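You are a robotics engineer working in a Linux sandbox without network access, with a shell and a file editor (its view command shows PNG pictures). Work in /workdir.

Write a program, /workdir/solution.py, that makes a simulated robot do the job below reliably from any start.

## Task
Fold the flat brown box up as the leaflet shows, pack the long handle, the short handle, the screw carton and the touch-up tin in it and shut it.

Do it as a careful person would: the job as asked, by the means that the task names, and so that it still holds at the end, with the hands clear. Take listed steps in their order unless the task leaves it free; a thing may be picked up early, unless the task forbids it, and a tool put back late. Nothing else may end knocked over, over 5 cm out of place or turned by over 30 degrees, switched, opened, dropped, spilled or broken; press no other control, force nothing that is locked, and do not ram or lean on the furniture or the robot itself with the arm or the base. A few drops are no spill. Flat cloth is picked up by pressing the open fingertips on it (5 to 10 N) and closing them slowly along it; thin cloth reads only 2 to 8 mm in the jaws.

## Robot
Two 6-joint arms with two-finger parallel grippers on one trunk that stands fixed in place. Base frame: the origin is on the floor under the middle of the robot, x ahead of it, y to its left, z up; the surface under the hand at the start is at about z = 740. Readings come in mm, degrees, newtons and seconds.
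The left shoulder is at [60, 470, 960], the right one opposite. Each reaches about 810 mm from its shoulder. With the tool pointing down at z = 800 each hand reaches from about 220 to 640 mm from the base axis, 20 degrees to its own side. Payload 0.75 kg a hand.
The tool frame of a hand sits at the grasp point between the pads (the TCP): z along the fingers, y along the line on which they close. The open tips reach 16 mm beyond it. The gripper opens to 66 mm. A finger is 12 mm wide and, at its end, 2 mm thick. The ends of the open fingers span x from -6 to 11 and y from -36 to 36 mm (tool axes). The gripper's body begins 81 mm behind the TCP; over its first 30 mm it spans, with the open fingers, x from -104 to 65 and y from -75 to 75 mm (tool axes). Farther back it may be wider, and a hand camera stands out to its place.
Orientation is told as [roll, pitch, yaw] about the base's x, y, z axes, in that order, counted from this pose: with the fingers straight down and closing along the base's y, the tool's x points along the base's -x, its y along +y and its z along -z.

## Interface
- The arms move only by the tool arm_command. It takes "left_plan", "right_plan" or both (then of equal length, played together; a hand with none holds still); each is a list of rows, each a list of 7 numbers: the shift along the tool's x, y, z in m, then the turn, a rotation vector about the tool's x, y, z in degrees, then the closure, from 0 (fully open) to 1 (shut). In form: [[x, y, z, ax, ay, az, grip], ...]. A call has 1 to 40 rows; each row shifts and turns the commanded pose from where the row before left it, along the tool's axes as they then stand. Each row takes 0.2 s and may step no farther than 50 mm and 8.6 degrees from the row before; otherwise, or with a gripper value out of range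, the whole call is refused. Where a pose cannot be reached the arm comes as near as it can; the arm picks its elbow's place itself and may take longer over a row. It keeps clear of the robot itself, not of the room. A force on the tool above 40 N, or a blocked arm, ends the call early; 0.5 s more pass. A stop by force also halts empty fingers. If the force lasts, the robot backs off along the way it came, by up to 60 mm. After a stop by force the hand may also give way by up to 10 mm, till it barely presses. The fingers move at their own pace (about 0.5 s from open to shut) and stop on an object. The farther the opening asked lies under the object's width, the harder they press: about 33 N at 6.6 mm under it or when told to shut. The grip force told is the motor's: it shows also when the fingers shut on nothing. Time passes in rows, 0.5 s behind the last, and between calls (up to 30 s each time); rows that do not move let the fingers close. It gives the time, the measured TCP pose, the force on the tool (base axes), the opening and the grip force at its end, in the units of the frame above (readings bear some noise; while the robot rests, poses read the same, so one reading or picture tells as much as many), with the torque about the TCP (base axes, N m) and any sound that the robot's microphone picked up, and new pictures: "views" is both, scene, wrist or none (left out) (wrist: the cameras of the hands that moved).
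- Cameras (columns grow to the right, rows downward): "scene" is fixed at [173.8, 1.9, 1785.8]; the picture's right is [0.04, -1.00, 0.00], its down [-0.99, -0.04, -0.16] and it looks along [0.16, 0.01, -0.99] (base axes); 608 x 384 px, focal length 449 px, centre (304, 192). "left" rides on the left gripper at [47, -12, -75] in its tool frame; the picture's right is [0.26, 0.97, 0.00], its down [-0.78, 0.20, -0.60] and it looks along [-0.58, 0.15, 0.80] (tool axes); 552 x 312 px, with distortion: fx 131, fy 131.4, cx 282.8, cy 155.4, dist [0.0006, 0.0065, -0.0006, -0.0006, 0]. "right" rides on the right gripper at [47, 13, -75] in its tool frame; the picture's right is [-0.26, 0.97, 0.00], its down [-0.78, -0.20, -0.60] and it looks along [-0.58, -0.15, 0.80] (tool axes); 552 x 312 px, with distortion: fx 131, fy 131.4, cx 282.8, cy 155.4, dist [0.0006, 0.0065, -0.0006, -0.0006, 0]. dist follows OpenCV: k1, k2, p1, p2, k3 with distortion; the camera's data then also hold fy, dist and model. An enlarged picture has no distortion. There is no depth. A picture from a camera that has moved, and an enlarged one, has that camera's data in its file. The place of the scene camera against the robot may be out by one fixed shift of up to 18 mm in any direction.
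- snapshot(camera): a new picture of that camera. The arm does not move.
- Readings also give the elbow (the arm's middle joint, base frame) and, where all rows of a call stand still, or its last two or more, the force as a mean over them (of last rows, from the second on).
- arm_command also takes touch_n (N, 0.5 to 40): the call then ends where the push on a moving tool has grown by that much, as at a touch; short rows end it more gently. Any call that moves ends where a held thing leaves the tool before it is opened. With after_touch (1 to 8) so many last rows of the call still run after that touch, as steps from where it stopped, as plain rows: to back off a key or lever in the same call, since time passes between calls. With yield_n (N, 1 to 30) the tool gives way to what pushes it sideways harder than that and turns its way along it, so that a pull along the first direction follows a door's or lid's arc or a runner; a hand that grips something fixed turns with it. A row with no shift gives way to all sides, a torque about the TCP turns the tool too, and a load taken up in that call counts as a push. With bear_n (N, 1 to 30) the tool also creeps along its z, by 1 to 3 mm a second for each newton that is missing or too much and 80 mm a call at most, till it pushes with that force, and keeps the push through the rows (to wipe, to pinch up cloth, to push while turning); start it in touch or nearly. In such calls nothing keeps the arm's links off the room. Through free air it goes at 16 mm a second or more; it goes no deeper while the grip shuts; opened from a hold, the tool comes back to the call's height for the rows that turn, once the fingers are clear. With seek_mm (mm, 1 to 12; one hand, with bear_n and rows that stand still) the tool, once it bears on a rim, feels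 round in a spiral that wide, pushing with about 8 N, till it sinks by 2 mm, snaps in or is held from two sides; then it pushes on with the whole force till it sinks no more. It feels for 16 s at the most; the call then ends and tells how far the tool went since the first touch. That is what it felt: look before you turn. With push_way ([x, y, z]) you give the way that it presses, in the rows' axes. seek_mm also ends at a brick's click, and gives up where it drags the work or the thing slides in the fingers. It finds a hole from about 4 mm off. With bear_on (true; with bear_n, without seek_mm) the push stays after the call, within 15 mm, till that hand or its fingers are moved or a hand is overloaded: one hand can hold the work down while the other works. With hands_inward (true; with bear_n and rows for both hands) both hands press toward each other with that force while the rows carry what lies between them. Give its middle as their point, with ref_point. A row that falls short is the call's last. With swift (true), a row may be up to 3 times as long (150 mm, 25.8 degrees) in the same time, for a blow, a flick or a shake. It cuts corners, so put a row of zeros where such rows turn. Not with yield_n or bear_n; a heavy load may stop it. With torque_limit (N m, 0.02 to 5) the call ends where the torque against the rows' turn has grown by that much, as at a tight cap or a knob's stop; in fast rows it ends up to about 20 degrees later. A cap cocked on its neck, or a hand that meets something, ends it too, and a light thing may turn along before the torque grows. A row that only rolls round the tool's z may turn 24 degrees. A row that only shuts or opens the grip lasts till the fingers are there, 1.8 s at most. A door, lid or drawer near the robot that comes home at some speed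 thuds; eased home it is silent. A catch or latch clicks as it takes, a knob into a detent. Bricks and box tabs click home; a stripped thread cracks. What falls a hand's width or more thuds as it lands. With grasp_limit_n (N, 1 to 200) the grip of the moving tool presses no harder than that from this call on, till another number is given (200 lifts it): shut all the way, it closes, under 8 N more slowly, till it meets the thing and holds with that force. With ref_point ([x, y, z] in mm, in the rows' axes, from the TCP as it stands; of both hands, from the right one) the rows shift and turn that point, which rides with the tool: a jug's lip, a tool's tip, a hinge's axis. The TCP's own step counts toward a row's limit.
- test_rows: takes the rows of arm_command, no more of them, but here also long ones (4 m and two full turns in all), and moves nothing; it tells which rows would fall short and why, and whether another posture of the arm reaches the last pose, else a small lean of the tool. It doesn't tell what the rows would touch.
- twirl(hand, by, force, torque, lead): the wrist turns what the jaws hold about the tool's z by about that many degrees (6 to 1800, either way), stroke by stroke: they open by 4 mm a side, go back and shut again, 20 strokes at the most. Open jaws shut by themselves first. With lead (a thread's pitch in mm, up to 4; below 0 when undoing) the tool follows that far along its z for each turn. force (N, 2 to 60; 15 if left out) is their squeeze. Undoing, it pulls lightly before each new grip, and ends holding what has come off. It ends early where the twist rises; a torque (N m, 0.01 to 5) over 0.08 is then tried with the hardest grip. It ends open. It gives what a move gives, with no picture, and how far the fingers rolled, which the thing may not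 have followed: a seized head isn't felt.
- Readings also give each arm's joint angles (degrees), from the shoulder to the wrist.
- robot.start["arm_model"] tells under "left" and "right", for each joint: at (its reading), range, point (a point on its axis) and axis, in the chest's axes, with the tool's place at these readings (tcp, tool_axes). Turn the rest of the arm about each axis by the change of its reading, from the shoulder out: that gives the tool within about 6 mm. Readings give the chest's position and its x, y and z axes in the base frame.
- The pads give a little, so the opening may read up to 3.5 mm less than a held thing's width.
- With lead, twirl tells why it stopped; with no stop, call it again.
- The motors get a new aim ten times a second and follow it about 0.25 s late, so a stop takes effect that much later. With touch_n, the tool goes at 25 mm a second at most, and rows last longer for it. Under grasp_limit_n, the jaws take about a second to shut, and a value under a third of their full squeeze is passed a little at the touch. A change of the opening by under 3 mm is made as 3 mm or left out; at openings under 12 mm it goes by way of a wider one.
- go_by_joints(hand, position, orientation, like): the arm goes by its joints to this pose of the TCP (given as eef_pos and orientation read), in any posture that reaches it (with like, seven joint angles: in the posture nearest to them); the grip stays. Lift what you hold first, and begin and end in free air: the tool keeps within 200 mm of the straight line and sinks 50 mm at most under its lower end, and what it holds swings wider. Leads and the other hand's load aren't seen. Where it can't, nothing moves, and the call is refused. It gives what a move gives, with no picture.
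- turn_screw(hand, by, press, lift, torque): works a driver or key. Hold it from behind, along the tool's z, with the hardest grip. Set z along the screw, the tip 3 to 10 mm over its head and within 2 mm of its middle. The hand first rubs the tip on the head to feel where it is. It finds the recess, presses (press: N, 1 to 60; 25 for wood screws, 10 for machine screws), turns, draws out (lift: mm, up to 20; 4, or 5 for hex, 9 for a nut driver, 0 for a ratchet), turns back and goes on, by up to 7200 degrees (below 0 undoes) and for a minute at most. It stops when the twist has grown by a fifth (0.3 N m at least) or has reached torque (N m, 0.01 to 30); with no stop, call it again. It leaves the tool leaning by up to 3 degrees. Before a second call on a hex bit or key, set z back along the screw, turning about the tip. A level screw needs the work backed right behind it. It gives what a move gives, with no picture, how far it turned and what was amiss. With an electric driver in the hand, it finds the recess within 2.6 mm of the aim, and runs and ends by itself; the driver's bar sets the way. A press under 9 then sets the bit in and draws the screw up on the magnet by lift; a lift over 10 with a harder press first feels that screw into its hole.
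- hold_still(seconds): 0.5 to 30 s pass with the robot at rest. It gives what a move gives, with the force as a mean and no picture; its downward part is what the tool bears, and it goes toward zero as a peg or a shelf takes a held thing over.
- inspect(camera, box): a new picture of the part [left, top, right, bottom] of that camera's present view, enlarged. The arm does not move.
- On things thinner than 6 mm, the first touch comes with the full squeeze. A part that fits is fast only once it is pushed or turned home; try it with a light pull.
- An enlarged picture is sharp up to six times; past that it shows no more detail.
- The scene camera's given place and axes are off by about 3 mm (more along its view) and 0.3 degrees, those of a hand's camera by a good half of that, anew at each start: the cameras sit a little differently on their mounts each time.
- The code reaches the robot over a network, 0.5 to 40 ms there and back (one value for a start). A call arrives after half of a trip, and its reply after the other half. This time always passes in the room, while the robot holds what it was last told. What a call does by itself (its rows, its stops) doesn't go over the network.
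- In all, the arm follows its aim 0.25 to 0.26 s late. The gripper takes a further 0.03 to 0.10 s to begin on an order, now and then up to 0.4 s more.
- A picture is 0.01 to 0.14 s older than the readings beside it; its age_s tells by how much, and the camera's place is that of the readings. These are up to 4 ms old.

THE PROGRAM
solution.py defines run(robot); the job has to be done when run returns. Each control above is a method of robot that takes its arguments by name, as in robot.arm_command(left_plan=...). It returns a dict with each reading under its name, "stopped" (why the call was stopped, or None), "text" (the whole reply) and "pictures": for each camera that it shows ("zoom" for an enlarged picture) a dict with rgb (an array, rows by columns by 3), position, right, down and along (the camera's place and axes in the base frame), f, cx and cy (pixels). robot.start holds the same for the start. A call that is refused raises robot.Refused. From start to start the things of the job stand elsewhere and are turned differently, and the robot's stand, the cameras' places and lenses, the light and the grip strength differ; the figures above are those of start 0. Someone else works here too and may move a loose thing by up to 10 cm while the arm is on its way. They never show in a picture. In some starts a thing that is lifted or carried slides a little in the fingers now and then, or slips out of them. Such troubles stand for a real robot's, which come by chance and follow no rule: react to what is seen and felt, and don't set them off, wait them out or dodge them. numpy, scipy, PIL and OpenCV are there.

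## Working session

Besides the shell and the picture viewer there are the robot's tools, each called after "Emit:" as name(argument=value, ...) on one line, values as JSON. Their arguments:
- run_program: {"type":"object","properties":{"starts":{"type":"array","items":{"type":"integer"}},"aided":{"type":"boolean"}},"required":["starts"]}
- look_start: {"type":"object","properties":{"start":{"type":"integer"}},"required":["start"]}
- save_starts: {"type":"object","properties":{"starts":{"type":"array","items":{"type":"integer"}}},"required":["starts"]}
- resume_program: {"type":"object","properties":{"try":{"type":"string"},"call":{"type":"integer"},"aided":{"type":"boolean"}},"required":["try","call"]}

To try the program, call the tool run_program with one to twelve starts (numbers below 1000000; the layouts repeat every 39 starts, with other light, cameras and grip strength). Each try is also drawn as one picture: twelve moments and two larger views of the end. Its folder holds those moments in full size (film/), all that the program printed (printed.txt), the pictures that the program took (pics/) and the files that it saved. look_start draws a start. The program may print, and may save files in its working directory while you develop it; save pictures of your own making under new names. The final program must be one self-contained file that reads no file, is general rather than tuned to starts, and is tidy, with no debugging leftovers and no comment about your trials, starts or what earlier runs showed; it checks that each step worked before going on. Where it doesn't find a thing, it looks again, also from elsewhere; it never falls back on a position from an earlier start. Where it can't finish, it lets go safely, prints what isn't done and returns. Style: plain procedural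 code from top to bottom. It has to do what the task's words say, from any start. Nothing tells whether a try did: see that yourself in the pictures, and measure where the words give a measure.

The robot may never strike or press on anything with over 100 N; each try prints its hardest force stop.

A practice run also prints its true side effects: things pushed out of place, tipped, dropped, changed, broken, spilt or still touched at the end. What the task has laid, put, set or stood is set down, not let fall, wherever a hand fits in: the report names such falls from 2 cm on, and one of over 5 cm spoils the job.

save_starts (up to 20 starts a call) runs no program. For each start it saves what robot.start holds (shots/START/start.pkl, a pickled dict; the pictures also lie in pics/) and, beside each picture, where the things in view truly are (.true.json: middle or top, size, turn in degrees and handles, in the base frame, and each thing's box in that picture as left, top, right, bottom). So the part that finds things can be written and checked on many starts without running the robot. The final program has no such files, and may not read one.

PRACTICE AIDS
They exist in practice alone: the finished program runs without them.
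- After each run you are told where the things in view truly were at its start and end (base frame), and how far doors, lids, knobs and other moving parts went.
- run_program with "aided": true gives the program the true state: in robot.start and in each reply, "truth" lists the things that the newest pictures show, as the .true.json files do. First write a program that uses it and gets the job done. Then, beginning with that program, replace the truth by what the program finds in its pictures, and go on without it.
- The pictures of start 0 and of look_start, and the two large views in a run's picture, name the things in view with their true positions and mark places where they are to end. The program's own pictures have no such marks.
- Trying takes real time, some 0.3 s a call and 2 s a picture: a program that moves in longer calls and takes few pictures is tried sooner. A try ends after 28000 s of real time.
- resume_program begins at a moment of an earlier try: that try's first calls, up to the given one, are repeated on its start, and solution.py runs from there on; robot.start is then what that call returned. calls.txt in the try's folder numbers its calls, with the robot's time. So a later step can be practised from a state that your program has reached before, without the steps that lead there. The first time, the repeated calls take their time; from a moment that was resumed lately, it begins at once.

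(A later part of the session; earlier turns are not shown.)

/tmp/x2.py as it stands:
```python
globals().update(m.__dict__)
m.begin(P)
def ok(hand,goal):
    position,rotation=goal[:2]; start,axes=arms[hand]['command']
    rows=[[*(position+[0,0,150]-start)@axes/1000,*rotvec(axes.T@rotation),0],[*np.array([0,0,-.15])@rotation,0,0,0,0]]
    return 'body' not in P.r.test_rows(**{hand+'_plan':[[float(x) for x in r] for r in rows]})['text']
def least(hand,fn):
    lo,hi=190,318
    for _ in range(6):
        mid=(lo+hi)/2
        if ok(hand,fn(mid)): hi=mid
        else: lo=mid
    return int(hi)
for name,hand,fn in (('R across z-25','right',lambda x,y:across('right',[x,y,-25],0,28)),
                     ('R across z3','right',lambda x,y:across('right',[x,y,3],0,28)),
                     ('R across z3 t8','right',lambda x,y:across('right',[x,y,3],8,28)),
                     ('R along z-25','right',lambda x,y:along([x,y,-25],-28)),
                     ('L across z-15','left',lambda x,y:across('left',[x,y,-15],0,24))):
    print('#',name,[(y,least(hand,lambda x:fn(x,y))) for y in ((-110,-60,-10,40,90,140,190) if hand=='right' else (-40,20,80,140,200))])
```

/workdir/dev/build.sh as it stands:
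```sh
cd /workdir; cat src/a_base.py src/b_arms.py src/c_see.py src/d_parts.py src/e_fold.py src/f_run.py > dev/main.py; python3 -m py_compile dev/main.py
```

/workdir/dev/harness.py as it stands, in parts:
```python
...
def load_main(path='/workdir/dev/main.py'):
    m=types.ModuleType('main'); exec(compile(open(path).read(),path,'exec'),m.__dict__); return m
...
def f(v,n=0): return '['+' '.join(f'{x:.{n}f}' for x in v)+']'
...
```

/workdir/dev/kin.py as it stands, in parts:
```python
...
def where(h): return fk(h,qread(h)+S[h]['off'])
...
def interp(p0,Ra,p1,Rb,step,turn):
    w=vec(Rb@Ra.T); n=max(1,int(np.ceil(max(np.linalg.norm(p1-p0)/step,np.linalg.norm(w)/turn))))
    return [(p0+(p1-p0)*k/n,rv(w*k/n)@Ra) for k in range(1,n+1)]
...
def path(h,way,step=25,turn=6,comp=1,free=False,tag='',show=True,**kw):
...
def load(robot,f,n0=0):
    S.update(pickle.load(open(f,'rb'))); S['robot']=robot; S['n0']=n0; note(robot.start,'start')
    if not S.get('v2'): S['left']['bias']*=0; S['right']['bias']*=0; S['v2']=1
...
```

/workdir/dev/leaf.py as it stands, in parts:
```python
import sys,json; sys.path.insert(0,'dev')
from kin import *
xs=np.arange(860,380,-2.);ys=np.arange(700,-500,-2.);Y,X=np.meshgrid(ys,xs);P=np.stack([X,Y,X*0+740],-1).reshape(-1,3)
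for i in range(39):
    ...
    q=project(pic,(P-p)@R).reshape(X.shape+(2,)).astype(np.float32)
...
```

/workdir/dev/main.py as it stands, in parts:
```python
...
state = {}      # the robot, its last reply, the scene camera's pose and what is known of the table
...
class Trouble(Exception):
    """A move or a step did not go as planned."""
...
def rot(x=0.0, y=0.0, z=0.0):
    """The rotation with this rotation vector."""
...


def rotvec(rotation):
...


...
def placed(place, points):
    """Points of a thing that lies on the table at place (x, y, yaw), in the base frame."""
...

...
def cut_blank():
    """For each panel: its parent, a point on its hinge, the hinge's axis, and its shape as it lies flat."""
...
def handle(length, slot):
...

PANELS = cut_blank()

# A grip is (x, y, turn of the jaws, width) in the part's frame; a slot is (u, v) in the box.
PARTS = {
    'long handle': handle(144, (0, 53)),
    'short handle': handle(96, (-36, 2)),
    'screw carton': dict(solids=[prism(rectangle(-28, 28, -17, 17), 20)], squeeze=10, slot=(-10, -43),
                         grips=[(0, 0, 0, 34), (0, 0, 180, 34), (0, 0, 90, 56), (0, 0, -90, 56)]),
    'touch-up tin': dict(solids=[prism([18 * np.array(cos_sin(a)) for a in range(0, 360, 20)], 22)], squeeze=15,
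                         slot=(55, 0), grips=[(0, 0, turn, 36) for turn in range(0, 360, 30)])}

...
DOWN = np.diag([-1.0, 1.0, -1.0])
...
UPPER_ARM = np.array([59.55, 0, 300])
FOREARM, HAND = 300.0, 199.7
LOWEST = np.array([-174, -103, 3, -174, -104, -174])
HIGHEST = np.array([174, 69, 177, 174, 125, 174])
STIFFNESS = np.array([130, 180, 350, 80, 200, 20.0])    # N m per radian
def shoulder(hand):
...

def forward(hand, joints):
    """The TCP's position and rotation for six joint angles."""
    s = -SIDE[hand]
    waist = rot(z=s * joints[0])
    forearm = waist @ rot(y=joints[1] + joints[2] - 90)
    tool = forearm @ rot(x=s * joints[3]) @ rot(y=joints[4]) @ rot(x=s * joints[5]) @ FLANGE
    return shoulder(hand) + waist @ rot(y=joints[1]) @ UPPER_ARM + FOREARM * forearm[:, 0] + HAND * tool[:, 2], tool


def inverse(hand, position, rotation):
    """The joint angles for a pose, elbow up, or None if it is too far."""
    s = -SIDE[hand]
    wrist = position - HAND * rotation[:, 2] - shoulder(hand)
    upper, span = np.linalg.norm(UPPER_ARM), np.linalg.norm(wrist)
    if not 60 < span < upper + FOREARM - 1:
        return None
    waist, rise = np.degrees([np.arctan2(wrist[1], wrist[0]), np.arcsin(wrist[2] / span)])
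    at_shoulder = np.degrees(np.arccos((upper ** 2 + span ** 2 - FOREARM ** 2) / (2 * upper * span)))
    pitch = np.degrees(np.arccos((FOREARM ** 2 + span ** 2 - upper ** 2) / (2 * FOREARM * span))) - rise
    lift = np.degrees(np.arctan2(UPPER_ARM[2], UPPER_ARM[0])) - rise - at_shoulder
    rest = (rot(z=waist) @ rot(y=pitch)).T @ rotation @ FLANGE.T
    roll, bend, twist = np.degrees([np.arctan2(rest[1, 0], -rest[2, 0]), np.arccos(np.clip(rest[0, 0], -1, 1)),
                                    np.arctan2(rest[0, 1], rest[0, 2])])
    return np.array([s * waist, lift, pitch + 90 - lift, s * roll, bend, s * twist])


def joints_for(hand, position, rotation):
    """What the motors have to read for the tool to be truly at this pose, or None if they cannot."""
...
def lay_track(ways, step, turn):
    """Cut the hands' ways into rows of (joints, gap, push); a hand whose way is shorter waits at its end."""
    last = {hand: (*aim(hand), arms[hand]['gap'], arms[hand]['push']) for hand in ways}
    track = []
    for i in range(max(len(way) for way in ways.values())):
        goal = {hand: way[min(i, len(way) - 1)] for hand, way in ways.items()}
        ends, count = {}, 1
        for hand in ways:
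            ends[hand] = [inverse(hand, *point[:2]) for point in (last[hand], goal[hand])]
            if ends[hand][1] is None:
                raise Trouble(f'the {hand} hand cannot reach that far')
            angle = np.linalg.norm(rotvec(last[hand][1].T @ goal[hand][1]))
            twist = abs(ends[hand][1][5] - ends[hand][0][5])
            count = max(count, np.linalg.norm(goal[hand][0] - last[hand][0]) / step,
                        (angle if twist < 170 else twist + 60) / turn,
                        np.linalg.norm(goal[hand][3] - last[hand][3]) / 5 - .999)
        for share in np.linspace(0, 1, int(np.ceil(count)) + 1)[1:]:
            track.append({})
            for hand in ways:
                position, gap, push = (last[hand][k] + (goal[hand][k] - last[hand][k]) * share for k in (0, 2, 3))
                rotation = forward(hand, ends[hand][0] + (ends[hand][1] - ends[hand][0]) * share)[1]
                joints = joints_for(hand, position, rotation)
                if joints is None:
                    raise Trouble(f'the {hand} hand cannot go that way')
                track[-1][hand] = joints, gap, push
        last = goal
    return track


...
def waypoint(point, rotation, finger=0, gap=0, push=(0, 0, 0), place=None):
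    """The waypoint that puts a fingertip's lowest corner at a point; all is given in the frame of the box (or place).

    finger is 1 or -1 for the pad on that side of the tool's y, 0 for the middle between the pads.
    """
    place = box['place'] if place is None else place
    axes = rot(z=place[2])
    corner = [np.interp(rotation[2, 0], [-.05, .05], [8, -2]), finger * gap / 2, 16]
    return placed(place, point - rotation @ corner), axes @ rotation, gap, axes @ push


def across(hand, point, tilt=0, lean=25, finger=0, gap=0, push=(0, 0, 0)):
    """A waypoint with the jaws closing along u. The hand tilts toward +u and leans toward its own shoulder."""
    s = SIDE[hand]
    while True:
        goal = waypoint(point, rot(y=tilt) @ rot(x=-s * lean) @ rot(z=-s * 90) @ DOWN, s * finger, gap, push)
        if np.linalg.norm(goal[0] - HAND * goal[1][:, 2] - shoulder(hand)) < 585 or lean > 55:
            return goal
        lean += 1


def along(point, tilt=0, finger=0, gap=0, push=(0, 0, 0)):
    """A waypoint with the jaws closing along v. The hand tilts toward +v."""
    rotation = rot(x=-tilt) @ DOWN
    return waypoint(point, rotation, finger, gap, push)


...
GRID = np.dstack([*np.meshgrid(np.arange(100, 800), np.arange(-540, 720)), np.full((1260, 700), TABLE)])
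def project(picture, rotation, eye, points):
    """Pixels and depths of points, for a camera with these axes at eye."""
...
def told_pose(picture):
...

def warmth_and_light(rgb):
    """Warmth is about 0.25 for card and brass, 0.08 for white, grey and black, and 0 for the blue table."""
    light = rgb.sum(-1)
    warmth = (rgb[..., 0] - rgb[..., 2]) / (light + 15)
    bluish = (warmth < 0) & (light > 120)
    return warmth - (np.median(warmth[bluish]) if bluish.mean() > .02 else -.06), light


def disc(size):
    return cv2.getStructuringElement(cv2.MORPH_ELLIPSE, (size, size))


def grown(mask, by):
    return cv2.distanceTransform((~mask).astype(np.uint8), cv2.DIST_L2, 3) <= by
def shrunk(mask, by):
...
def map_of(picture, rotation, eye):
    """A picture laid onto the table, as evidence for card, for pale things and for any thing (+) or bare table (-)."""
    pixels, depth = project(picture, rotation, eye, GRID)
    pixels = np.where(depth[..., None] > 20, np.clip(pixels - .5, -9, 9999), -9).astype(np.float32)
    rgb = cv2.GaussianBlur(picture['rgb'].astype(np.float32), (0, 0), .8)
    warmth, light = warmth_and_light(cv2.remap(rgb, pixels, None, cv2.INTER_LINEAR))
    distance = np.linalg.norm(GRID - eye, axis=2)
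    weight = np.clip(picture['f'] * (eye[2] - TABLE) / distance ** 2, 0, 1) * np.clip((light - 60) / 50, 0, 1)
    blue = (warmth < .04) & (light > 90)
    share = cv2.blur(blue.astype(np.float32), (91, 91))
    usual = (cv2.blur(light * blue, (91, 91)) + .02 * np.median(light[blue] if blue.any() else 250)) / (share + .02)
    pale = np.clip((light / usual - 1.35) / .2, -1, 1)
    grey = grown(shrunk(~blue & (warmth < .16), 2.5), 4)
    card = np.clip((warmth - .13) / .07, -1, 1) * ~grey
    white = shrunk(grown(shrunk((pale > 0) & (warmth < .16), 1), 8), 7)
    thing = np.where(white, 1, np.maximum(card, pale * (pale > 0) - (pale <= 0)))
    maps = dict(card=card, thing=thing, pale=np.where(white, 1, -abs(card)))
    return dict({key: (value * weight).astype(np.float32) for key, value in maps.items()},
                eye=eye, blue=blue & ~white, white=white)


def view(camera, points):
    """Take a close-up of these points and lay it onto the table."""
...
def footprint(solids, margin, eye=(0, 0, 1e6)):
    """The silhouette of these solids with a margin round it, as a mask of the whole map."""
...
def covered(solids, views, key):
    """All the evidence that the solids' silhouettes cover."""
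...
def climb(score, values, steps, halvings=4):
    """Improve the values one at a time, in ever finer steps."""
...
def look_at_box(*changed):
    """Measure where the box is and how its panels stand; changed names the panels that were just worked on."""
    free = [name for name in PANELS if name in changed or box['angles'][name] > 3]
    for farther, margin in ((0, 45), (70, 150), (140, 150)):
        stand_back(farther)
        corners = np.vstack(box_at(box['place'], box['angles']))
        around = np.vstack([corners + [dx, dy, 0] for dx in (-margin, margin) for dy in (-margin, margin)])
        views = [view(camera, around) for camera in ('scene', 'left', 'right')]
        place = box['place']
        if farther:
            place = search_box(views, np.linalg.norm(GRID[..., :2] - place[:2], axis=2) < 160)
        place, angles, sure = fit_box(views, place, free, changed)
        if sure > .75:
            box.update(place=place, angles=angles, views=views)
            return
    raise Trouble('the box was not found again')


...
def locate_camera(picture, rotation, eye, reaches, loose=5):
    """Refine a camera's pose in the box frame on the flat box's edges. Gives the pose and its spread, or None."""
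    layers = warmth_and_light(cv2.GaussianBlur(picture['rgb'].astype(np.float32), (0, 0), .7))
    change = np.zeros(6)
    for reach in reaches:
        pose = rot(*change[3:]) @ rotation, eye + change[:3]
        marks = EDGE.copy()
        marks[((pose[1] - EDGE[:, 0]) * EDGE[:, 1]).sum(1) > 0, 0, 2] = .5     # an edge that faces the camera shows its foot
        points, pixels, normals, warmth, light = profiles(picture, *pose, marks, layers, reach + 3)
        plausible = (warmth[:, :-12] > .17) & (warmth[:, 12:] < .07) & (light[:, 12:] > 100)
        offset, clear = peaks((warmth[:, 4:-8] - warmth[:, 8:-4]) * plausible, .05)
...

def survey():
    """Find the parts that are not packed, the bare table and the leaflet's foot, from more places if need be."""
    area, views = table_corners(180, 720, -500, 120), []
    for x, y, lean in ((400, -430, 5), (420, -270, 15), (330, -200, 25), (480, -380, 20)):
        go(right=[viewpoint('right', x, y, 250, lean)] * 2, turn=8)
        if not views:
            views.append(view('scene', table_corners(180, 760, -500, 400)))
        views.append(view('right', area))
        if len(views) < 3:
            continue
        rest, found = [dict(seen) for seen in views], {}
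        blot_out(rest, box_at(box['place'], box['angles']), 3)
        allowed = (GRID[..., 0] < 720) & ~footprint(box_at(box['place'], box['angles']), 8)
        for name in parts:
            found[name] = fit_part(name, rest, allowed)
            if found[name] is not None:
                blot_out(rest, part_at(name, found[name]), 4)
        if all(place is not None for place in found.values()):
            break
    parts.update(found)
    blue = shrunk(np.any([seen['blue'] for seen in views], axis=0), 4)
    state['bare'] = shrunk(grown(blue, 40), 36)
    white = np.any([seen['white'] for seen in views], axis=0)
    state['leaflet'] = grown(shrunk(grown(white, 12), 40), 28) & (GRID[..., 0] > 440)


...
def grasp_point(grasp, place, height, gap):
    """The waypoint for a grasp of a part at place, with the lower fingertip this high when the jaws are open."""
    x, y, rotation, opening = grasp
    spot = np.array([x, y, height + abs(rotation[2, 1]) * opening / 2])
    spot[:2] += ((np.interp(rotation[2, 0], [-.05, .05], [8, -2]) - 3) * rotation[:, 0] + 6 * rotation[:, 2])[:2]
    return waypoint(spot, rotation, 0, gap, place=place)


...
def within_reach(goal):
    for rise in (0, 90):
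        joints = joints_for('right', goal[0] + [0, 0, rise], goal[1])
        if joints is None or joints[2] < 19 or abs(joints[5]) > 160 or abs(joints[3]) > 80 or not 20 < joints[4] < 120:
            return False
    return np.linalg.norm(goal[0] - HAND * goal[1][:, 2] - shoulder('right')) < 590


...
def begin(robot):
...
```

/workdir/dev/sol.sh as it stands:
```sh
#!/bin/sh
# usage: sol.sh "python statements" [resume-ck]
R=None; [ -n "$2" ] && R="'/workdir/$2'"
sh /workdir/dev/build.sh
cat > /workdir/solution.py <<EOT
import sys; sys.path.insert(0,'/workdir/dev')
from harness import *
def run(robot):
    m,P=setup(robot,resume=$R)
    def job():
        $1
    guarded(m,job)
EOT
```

```bash
cd /workdir && cp -r src src_ctx7 && python3 - <<'EOF'
import re
def sub(path, old, new, count=1):
    s=open(path).read()
    assert old in s, (path, old[:60])
    open(path,'w').write(s.replace(old,new) if count==0 else s.replace(old,new,count))
A,B,C,D,E,F=['src/'+n+'.py' for n in 'a_base b_arms c_see d_parts e_fold f_run'.split()]
# slots
sub(A,"handle(144, (0, 53))","handle(144, (0, 56))")
sub(A,"handle(96, (-36, 2))","handle(96, (-27, 3))")
sub(A,"slot=(-10, -43)","slot=(-20, -47)")
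sub(A,"slot=(55, 0)","slot=(56, -20)")
sub(A,"PANELS = cut_blank()\n","PANELS = cut_blank()\nLEAFLET = np.array([(x, y, z) for y in (-210, 210) for x, z in ((0, 0), (193, 265))])\n")
# reach
sub(B,'''def forward(hand, joints):''','''def wrist_of(hand, position, rotation):
    """Where the wrist is for this pose of the tool, counted from the shoulder."""
    return position - HAND * rotation[:, 2] - shoulder(hand)


def lowest_corner(rotation, y=0):
    return np.array([np.interp(rotation[2, 0], [-.05, .05], [8, -2]), y, 16])


def leaning(hand, position, rotation):
    """The pose with the hand leaning about its fingertips toward its shoulder, as far as it must to reach."""
    tips = position + rotation @ lowest_corner(rotation)
    for _ in range(35):
        wrist = wrist_of(hand, position, rotation)
        if np.linalg.norm(wrist) < REACH:
            break
        rotation = rotation @ rot(y=np.sign(wrist @ rotation[:, 0]))
        position = tips - rotation @ lowest_corner(rotation)
    return position, rotation


def forward(hand, joints):''')
sub(B,"FOREARM, HAND = 300.0, 199.7\n","FOREARM, HAND = 300.0, 199.7\nREACH = 587                                             # of the wrist, with the elbow still a little bent\n")
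sub(B,"    wrist = position - HAND * rotation[:, 2] - shoulder(hand)\n    upper","    wrist = wrist_of(hand, position, rotation)\n    upper")
sub(B,'''        goal = {hand: way[min(i, len(way) - 1)] for hand, way in ways.items()}
        ends, count = {}, 1
        for hand in ways:
''','''        goal, ends, count = {}, {}, 1
        for hand, way in ways.items():
            position, rotation, gap, push = way[min(i, len(way) - 1)]
            goal[hand] = *leaning(hand, position, rotation), gap, push
''')
sub(B,'''    joints = joints_for(hand, position, rotation)
    position, rotation = forward(hand, joints)
    turned''','''    joints = joints_for(hand, *leaning(hand, position, rotation))
    if joints is None:
        raise Trouble(f'the {hand} hand cannot reach that pose')
    position, rotation = forward(hand, joints)
    turned''')
sub(B,'''    corner = [np.interp(rotation[2, 0], [-.05, .05], [8, -2]), finger * gap / 2, 16]
    return placed(place, point - rotation @ corner), axes @ rotation, gap, axes @ push
''','''    return placed(place, point - rotation @ lowest_corner(rotation, finger * gap / 2)), axes @ rotation, gap, axes @ push
''')
sub(B,'''    while True:
        goal = waypoint(point, rot(y=tilt) @ rot(x=-s * lean) @ rot(z=-s * 90) @ DOWN, s * finger, gap, push)
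        if np.linalg.norm(goal[0] - HAND * goal[1][:, 2] - shoulder(hand)) < 585 or lean > 55:
            return goal
        lean += 1
''','''    return waypoint(point, rot(y=tilt) @ rot(x=-s * lean) @ rot(z=-s * 90) @ DOWN, s * finger, gap, push)
''')
sub(B,'''    rotation = rot(x=-tilt) @ DOWN
    return waypoint(point, rotation, finger, gap, push)''','''    return waypoint(point, rot(x=-tilt) @ DOWN, finger, gap, push)''')
sub(D,"np.linalg.norm(goal[0] - HAND * goal[1][:, 2] - shoulder('right')) < 590","np.linalg.norm(wrist_of('right', *goal[:2])) < REACH")
sub(D,"(np.interp(rotation[2, 0], [-.05, .05], [8, -2]) - 3)","(lowest_corner(rotation)[0] - 3)")
# colour
sub(C,'''def warmth_and_light(rgb):
    """Warmth is about 0.25 for card and brass, 0.08 for white, grey and black, and 0 for the blue table."""
    light = rgb.sum(-1)
    warmth = (rgb[..., 0] - rgb[..., 2]) / (light + 15)
    bluish = (warmth < 0) & (light > 120)
    return warmth - (np.median(warmth[bluish]) if bluish.mean() > .02 else -.06), light
''','''def on_table(layer, picture, rotation, eye, cells=GRID):
    """The values of a picture's layer at these cells of the table; 0 where they are out of view."""
    pixels, depth = project(picture, rotation, eye, cells)
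    pixels = np.where(depth[..., None] > 20, np.clip(pixels - .5, -9, 9999), -9).astype(np.float32)
    return cv2.remap(layer, pixels, None, cv2.INTER_LINEAR)


def warmth_and_light(picture):
    """Warmth is about 0.25 for card and brass, 0.08 for white, grey and black, and 0 for the blue table."""
    rgb = cv2.GaussianBlur(picture['rgb'].astype(np.float32), (0, 0), .75)
    light = rgb.sum(-1)
    layers = np.dstack([(rgb[..., 0] - rgb[..., 2]) / (light + 15), light])
    for sample in (on_table(layers, picture, *told_pose(picture), GRID[40:1150:4, 185:400:4]), layers):
        bluish = sample[(sample[..., 0] < .03) & (sample[..., 1] > 120), 0]
        if len(bluish) > 100:
            return layers[..., 0] - np.percentile(bluish, 35), light
    return layers[..., 0] + .06, light
''')
sub(C,'''    pixels, depth = project(picture, rotation, eye, GRID)
    pixels = np.where(depth[..., None] > 20, np.clip(pixels - .5, -9, 9999), -9).astype(np.float32)
    rgb = cv2.GaussianBlur(picture['rgb'].astype(np.float32), (0, 0), .8)
    warmth, light = warmth_and_light(cv2.remap(rgb, pixels, None, cv2.INTER_LINEAR))
''','''    warmth, light = cv2.split(on_table(np.dstack(warmth_and_light(picture)), picture, rotation, eye))
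''')
sub(C,"layers = warmth_and_light(cv2.GaussianBlur(picture['rgb'].astype(np.float32), (0, 0), .7))","layers = warmth_and_light(picture)")
sub(C,'''def disc(size):
    return cv2.getStructuringElement(cv2.MORPH_ELLIPSE, (size, size))


''','')
sub(C,'''    maps = dict(card=card, thing=thing, pale=np.where(white, 1, -abs(card)))
    return dict({key: (value * weight).astype(np.float32) for key, value in maps.items()},
                eye=eye, blue=blue & ~white, white=white)''','''    maps = dict(card=card, thing=thing, pale=np.where(white, 1, -abs(card)), paper=np.where(white, 1, -1 * blue))
    return dict({key: (value * weight).astype(np.float32) for key, value in maps.items()}, eye=eye, blue=blue & ~white)''')
sub(D,'''    white = np.any([seen['white'] for seen in views], axis=0)
    state['leaflet'] = grown(shrunk(grown(white, 12), 40), 28) & (GRID[..., 0] > 440)
''','''    state['leaflet'] = find_leaflet(views)
''')
sub(D,'''def survey():
    """Find the parts that are not packed, the bare table and the leaflet's foot, from more places if need be."""''','''def find_leaflet(views):
    """The part of the table under the leaflet, which leans away from the robot."""
    def score(place):
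        return covered([placed(place, LEAFLET)], views, 'paper')

    places = [(x, y, yaw) for x in range(490, 790, 25) for y in range(-100, 401, 60) for yaw in (-9, 0, 9)]
    return footprint([placed(climb(score, max(places, key=score), [8, 16, 3], 3), LEAFLET)], 0)


def survey():
    """Find the parts that are not packed, the bare table and the leaflet, from more places if need be."""''')
sub(C,"box.update(place=place, angles=angles, views=views)","box.update(place=place, angles=angles)")
EOF
sh dev/build.sh; cat > /tmp/t1.py <<'EOF'
import sys,glob,time; sys.path.insert(0,'/workdir/dev')
from harness import *
m=load_main()
for run in sorted(glob.glob('/workdir/runs/06[12]_start*')):
    try: D=pickle.load(open(run+'/data.pkl','rb'))
    except Exception as e: continue
    for d in D:
        if d['kind']=='survey' and len(d['shots'])>=3:
            views=[m.map_of(*s) for s in d['shots']]
            fp=m.footprint; got=[]
            m.footprint=lambda s,*a:got.append(s[0])
            t=time.time(); m.find_leaflet(views); m.footprint=fp
            print(run[-11:],d['n'],f(got[0][0,:2]),f(got[0][2,:2]),f'{time.time()-t:.1f}s')
EOF
python3 /tmp/t1.py; python3 dev/leaf.py | tr '|' '\n' | grep -E '^ ?(0|5|13|18|26|30) '; python3 dev/calre.py runs/062_start10 $(grep find_blank runs/062_start10/out.txt | grep '^#' | sed 's/.*s \[\([^]]*\)\].*err.*/\1/')
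```

```text
/061_start0 274 [587 -92] [609 328] 0.3s
/061_start0 318 [586 -94] [608 326] 0.3s
062_start13 28 [617 -62] [595 358] 0.3s
062_start13 51 [617 -62] [595 358] 0.3s
062_start13 316 [613 -66] [599 354] 0.2s
062_start18 28 [568 -79] [494 335] 0.3s
062_start26 28 [561 -12] [561 408] 0.2s
062_start26 299 [578 -18] [594 402] 0.3s
062_start26 318 [578 -18] [594 402] 0.3s
062_start30 28 [497 -117] [569 297] 0.3s
/062_start5 28 [713 -82] [719 338] 0.2s
0 [384 566] [394 700] 
 5 [722 -78] [730 342] 
 13 [636 -66] [626 364] 
 18 [566 -76] [492 342] 
 26 [580 -6] [588 408] 
 30 [526 -118] [568 316] 
True [283.7 126.9 -20. ] [array([ 0. ,  0.7, -0.5, -0.3, -0.9, -2.7]), array([ 1.8,  0.5,  0. , -5.1, -1.5,  1.1])]
17 10 22 17 18 17 18 12 10 6 6 61 10 -
1 2 7 2 4 2 1 2 0 3 0 8 1 -
1 1 6 3 4 2 1 2 1 3 1 7 2 -
```

```bash
cd /workdir && cat > /tmp/t1.py <<'EOF'
import sys,glob,time,cv2; sys.path.insert(0,'/workdir/dev')
from harness import *
m=load_main(); rows=[]
for run in ('062_start13','062_start30'):
    D=pickle.load(open('/workdir/runs/'+run+'/data.pkl','rb'))
    d=next(d for d in D if d['kind']=='survey')
    print([ (k,v) for k,v in d['T'].items() if 'leaf' in k])
    views=[m.map_of(*s) for s in d['shots']]
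    row=[]
    for s,v in zip(d['shots'],views):
        row.append(m.on_table(s[0]['rgb'],*s)[300:1050,300:]); row.append(np.dstack([(v['paper']*127+128).astype(np.uint8)]*3)[300:1050,300:])
    rows.append(np.hstack(row[:6]))
cv2.imwrite('/tmp/v.png',cv2.resize(np.vstack(rows)[...,::-1],None,fx=.55,fy=.55,interpolation=cv2.INTER_AREA))
EOF
python3 /tmp/t1.py
```

```text
[]
[('leaflet', {'name': 'leaflet', 'centre': [631.0, 95.0, 873.0], 'size': [420.0, 193.0, 265.0], 'yaw': -96.0, 'tilt': 0, 'foot_top_z': [740.0, 1005.0]})]
```

View /tmp/v.png

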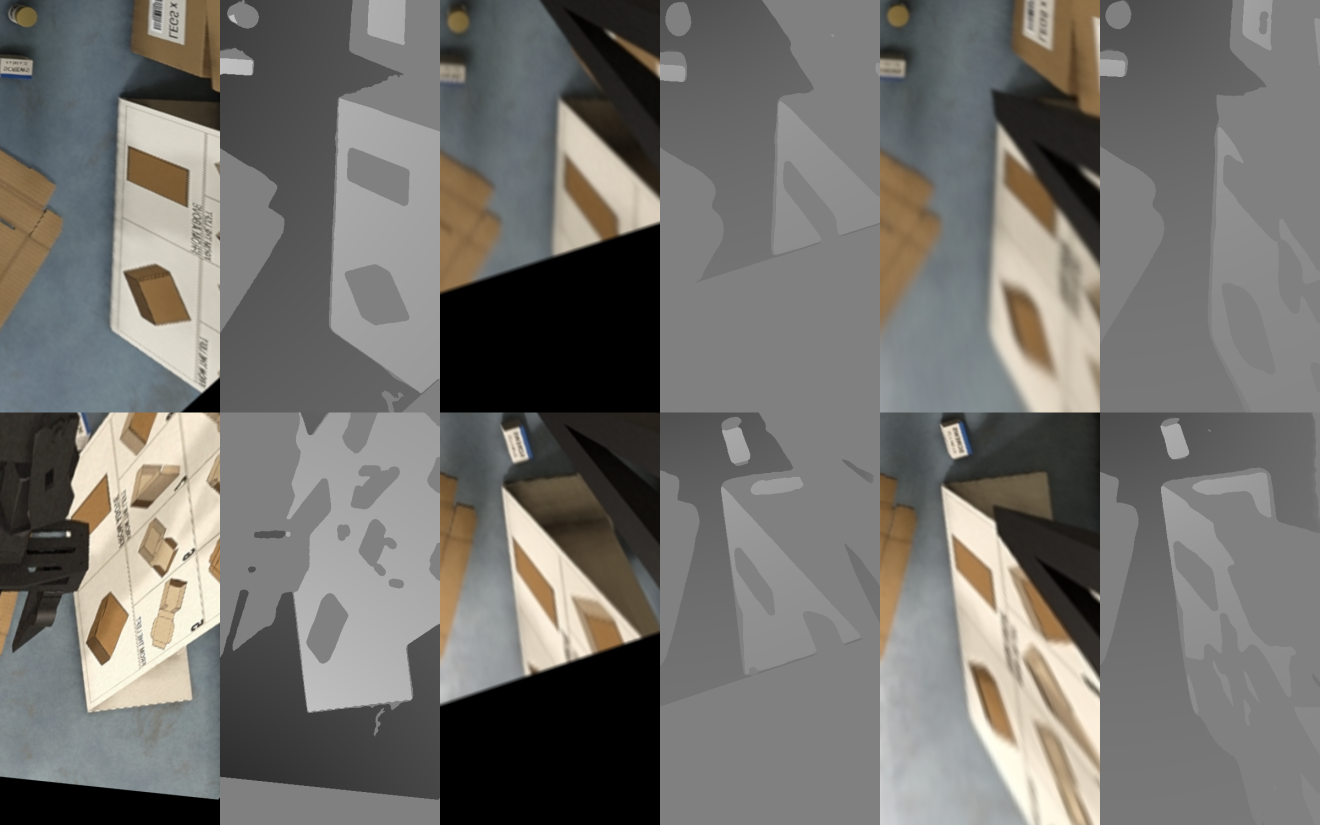

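```bash
cd /workdir && cat > /tmp/t1.py <<'EOF'
import sys,glob,time; sys.path.insert(0,'/workdir/dev')
from harness import *
m=load_main()
for run in sorted(glob.glob('/workdir/runs/06[12]_start*')):
    try: D=pickle.load(open(run+'/data.pkl','rb'))
    except Exception as e: continue
    for d in D:
        if d['kind']=='survey' and len(d['shots'])>=3:
            views=[m.map_of(*s) for s in d['shots']]
            def L(v): return m.placed(v[:3],np.array([(x, y, z) for y in (-210, 210) for x, z in ((0, 0), (v[3], 265))]))
            sc=lambda v:m.covered([L(v)],views,'paper')
            places = [(x, y, yaw,120) for x in range(490, 790, 25) for y in range(-100, 401, 60) for yaw in (-9, 0, 9)]
            v=m.climb(sc,max(places,key=sc),[8,16,3,10],3); g=L(v)
            print(run[-11:],d['n'],f(g[0,:2]),f(g[2,:2]),f(v)); break
EOF
python3 /tmp/t1.py
```

```text
/061_start0 274 [587 -94] [609 326] [598 116 -3 148]
062_start13 28 [617 -66] [597 354] [607 144 3 138]
062_start18 28 [570 -82] [494 330] [532 124 10 150]
062_start26 28 [562 -14] [562 406] [562 196 0 135]
062_start30 28 [508 -112] [566 304] [537 96 -8 151]
/062_start5 28 [713 -82] [719 338] [716 128 -1 110]
```

```bash
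cd /workdir && python3 - <<'EOF'
import json,glob,numpy as np
out=[]
for i in range(39):
    L=None
    for fn in glob.glob(f'shots/{i}/pics/*.true.json'):
        d=json.load(open(fn)); d=d if isinstance(d,list) else d.get('things',d)
        for t in d:
            if t['name']=='leaflet': L=t
    if not L: out.append(f'{i}:-'); continue
    a=np.radians(L['yaw']+90); c=np.array(L['centre'][:2])-96.5*np.array([np.cos(a),np.sin(a)])
    x30=c[0]-(30-c[1])*np.tan(a)
    out.append(f"{i}:({c[0]:.0f},{c[1]:.0f},{L['yaw']+90:.0f}) {x30:.0f}")
print(' | '.join(out))
EOF
grep -v roll runs/062_start30/out.txt | grep -E '^#!|crease_near' | cut -c1-330 | head; cat runs/063_start30/out.txt | head -30 | cut -c1-200
```

```text
0:- | 1:- | 2:- | 3:- | 4:- | 5:- | 6:- | 7:- | 8:- | 9:- | 10:- | 11:- | 12:- | 13:- | 14:- | 15:- | 16:- | 17:- | 18:- | 19:- | 20:- | 21:- | 22:- | 23:- | 24:- | 25:- | 26:- | 27:- | 28:- | 29:(573,283,1) 577 | 30:- | 31:(564,240,0) 564 | 32:- | 33:- | 34:- | 35:- | 36:- | 37:(535,218,11) 572 | 38:-
63 crease_near_side  L[119 34 24]e[-4 4 -4]F[-11 8 3]g66 R[-110 29 28]e[-0 -1 -1]F[-1 -6 3]g0 
#! 64 crease_near_side  L[122 32 21]e[5 1 1]F[-13 11 8]g66 R[-110 29 27]e[-0 -0 6]F[-2 -6 4]g0  right hand out of reach, approached as far as the arm can: row 4 (row 4: the arm would meet the robot's body; short by 16.0 mm and 2.0 degrees)
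#! raise_panel: a pose was out of reach
80 crease_near_side  L[120 32 26]e[-2 2 -2]F[-7 5 4]g66 R[-110 28 32]e[-0 -1 3]F[-1 -2 2]g0 
#! 81 crease_near_side  L[122 31 22]e[5 0 1]F[-10 9 7]g66 R[-111 28 24]e[-1 -2 3]F[-3 -8 4]g0  right hand out of reach, approached as far as the arm can: row 4 (row 4: the arm would meet the robot's body; short by 18.0 mm and 2.0 degrees)
#! raise_panel: a pose was out of reach
97 crease_near_side  L[122 31 26]e[-1 1 -2]F[-3 3 3]g66 R[-110 27 29]e[0 -2 -0]F[-0 -3 3]g0 
#! 98 crease_near_side  L[123 31 21]e[6 0 0]F[-11 9 6]g66 R[-110 27 27]e[-0 -3 6]F[-2 -6 3]g0  right hand out of reach, approached as far as the arm can: row 4 (row 4: the arm would meet the robot's body; short by 17.0 mm and 2.0 degrees)
#! raise_panel: a pose was out of reach
#! 114 crease_near_side  L[122 32 29]e[-0 2 0]F[-1 1 3]g66 R[-110 30 34]e[0 -0 5]F[0 0 4]g0  right hand out of reach, approached as far as the arm can: row 24 (row 24: the arm would meet the robot's body; short by 4.0 mm and 0.0 degrees)
1 swing  
2 swing  l[300 449 255]e[0 -1 -5]F[7 -2 2]g66 
#! # R across z-25 [(-110, 254), (-60, 254), (-10, 254), (40, 256), (90, 256), (140, 254), (190, 252)]
#! # R across z3 [(-110, 254), (-60, 254), (-10, 254), (40, 254), (90, 256), (140, 254), (190, 252)]
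#! # R across z3 t8 [(-110, 242), (-60, 242), (-10, 242), (40, 242), (90, 242), (140, 240), (190, 240)]
#! # R along z-25 [(-110, 242), (-60, 242), (-10, 242), (40, 242), (90, 242), (140, 242), (190, 240)]
#! # L across z-15 [(-40, 256), (20, 254), (80, 254), (140, 254), (200, 254)]
```

```bash
cd /workdir && cat solution.py; sed -i 's/for x, z in ((0, 0), (193, 265))/for x, z in ((0, 0), (145, 265))/' src/a_base.py
```

```text
import sys; sys.path.insert(0,'/workdir/dev')
from harness import *
def run(robot):
    m,P=setup(robot,resume=None)
    def job():
        exec(open('/tmp/x2.py').read(),dict(m=m,P=P))
    guarded(m,job)
```

```bash
cd /workdir && cat > /tmp/x2.py <<'EOF'
import numpy as np
m.begin(P); m.box['place']=np.zeros(3)
def ok(hand,goal):
    position,rotation=goal[:2]
    start,axes=m.arms[hand]['command']
    rows=[[*(position+[60,0,80]-start)@axes/1000,*m.rotvec(axes.T@rotation),1-goal[2]/66],[*np.array([-.06,0,-.08])@rotation,0,0,0,1-goal[2]/66]]
    t=P.r.test_rows(**{hand+'_plan':[[float(x) for x in r] for r in rows]})['text']
    return 'body' not in t
def least(hand,fn):
    lo,hi=180,280
    while hi-lo>2:
        mid=(lo+hi)/2
        if ok(hand,fn(mid)): hi=mid
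        else: lo=mid
    return round(hi)
for z in (12,5,-2):
    print('#! z',z,[(lean,least('right',lambda x:m.across('right',[x,40,z],0,lean,0,66))) for lean in (0,5,10,15,28)])
for yaw in (-7,7):
    m.box['place']=np.array([0,0,yaw])
    def g(x,lean):
        m.box['place']=np.array([x,40,yaw]); return m.across('right',[0,0,5],0,lean,0,66)
    print('#! yaw',yaw,[(lean,least('right',lambda x:g(x,lean))) for lean in (10,28)])
EOF
sh dev/sol.sh "exec(open('/tmp/x2.py').read(),dict(m=m,P=P))"
```

```text
(no output)
```

Emit:
run_program(starts=[30], aided=true)

```text
start 30: the program ran to its end; ended at 5 s after 116 calls; force stops 0; side effects: none; picture: runs/064_start30/film.png
truly, at the start (base frame, mm): flat brown box middle [293.0, 48.0, 741.0], turned 15.0 degrees; long handle middle [273.0, -244.0, 748.0], turned -29.0 degrees; flat brown box inside top [292.0, 49.0, 743.0], turned 15.0 degrees; short handle middle [238.0, -406.0, 748.0], turned -68.0 degrees; screw carton middle [538.0, -191.0, 750.0], turned -106.0 degrees; touch-up tin middle [426.0, -278.0, 751.0], turned 77.0 degrees; flat brown box front wall middle [323.0, -64.0, 741.0], turned to -0.0 degrees (shut 90.0, open 0.0); flat brown box wall top middle [330.0, -91.0, 741.0], turned to -0.0 degrees (shut 90.0, open 0.0); flat brown box inner wall middle [337.0, -117.0, 741.0], turned to 0.0 degrees (shut 90.0, open 0.0); flat brown box left front ear middle [202.0, -98.0, 741.0], turned to -0.0 degrees (shut 90.0, open 0.0); flat brown box left side middle [171.0, 15.0, 741.0], turned to 0.0 degrees (shut 90.0, open 0.0); flat brown box right front ear middle [444.0, -33.0, 741.0], turned to -0.0 degrees (shut 90.0, open 0.0); flat brown box right side middle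 [414.0, 80.0, 741.0], turned to 0.0 degrees (shut 90.0, open 0.0); flat brown box back wall middle [263.0, 159.0, 741.0], turned to -0.0 degrees (shut 90.0, open 0.0); flat brown box right back ear middle [384.0, 191.0, 741.0], turned to 0.0 degrees (shut 90.0, open 0.0); flat brown box lid middle [234.0, 266.0, 741.0], turned to 0.0 degrees (shut 90.0, open 0.0)
truly, at the end (base frame, mm): flat brown box middle [293.0, 48.0, 741.0], turned 15.0 degrees; long handle middle [273.0, -244.0, 748.0], turned -29.0 degrees; flat brown box inside top [292.0, 49.0, 743.0], turned 15.0 degrees; short handle middle [238.0, -406.0, 748.0], turned -68.0 degrees; screw carton middle [538.0, -191.0, 750.0], turned -106.0 degrees; touch-up tin middle [426.0, -278.0, 751.0], turned 77.0 degrees; flat brown box lid flap middle [207.0, 369.0, 741.0], turned to 0.0 degrees (shut 90.0, open 0.0); flat brown box right lid wing middle [345.0, 299.0, 741.0], turned to 0.0 degrees (shut 90.0, open 0.0); flat brown box lid middle [234.0, 266.0, 741.0], turned to 0.0 degrees (shut 90.0, open 0.0); flat brown box right back ear middle [384.0, 191.0, 741.0], turned to 0.0 degrees (shut 90.0, open 0.0); flat brown box back wall middle [263.0, 159.0, 741.0], turned to -0.0 degrees (shut 90.0, open 0.0); flat brown box inner wall middle [337.0, -117.0, 741.0], turned to 0.0 degrees (shut 90.0, open 0.0); packed carton middle [715.0, -452.0, 890.0], turned -95.0 degrees; flat brown box wall top middle [330.0, -91.0, 741.0], turned to -0.0 degrees (shut 90.0, open 0.0); flat brown box left front ear middle [202.0, -98.0, 741.0], turned to -0.0 degrees (shut 90.0, open 0.0)
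truly, parts that move: flat brown box front wall turns from 90 (shut) to 0 (open) degrees: -0 at the start, -0 to -0 on the way, -0 at the end; flat brown box wall top turns from 90 (shut) to 0 (open) degrees: -0 at the start, -0 to -0 on the way, -0 at the end; flat brown box inner wall turns from 90 (shut) to 0 (open) degrees: 0 at the start, 0 to 0 on the way, 0 at the end; flat brown box left front ear turns from 90 (shut) to 0 (open) degrees: -0 at the start, -0 to -0 on the way, -0 at the end; flat brown box left side turns from 90 (shut) to 0 (open) degrees: 0 at the start, 0 to 0 on the way, 0 at the end; flat brown box right front ear turns from 90 (shut) to 0 (open) degrees: -0 at the start, -0 to -0 on the way, -0 at the end; flat brown box right side turns from 90 (shut) to 0 (open) degrees: 0 at the start, 0 to 0 on the way, 0 at the end; flat brown box back wall turns from 90 (shut) to 0 (open) degrees: -0 at the start, -0 to -0 on the way, -0 at the end
```

```bash
cd /workdir && cat runs/064_start30/out.txt | cut -c1-200
```

```text
1 swing  
2 swing  l[301 450 255]e[1 -0 -5]F[7 -2 2]g66 
#! z 12 [(0, 238), (5, 239), (10, 239), (15, 239), (28, 252)]
#! z 5 [(0, 238), (5, 239), (10, 250), (15, 252), (28, 253)]
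#! z -2 [(0, 252), (5, 253), (10, 253), (15, 253), (28, 253)]
#! yaw -7 [(10, 253), (28, 258)]
#! yaw 7 [(10, 247), (28, 247)]
```

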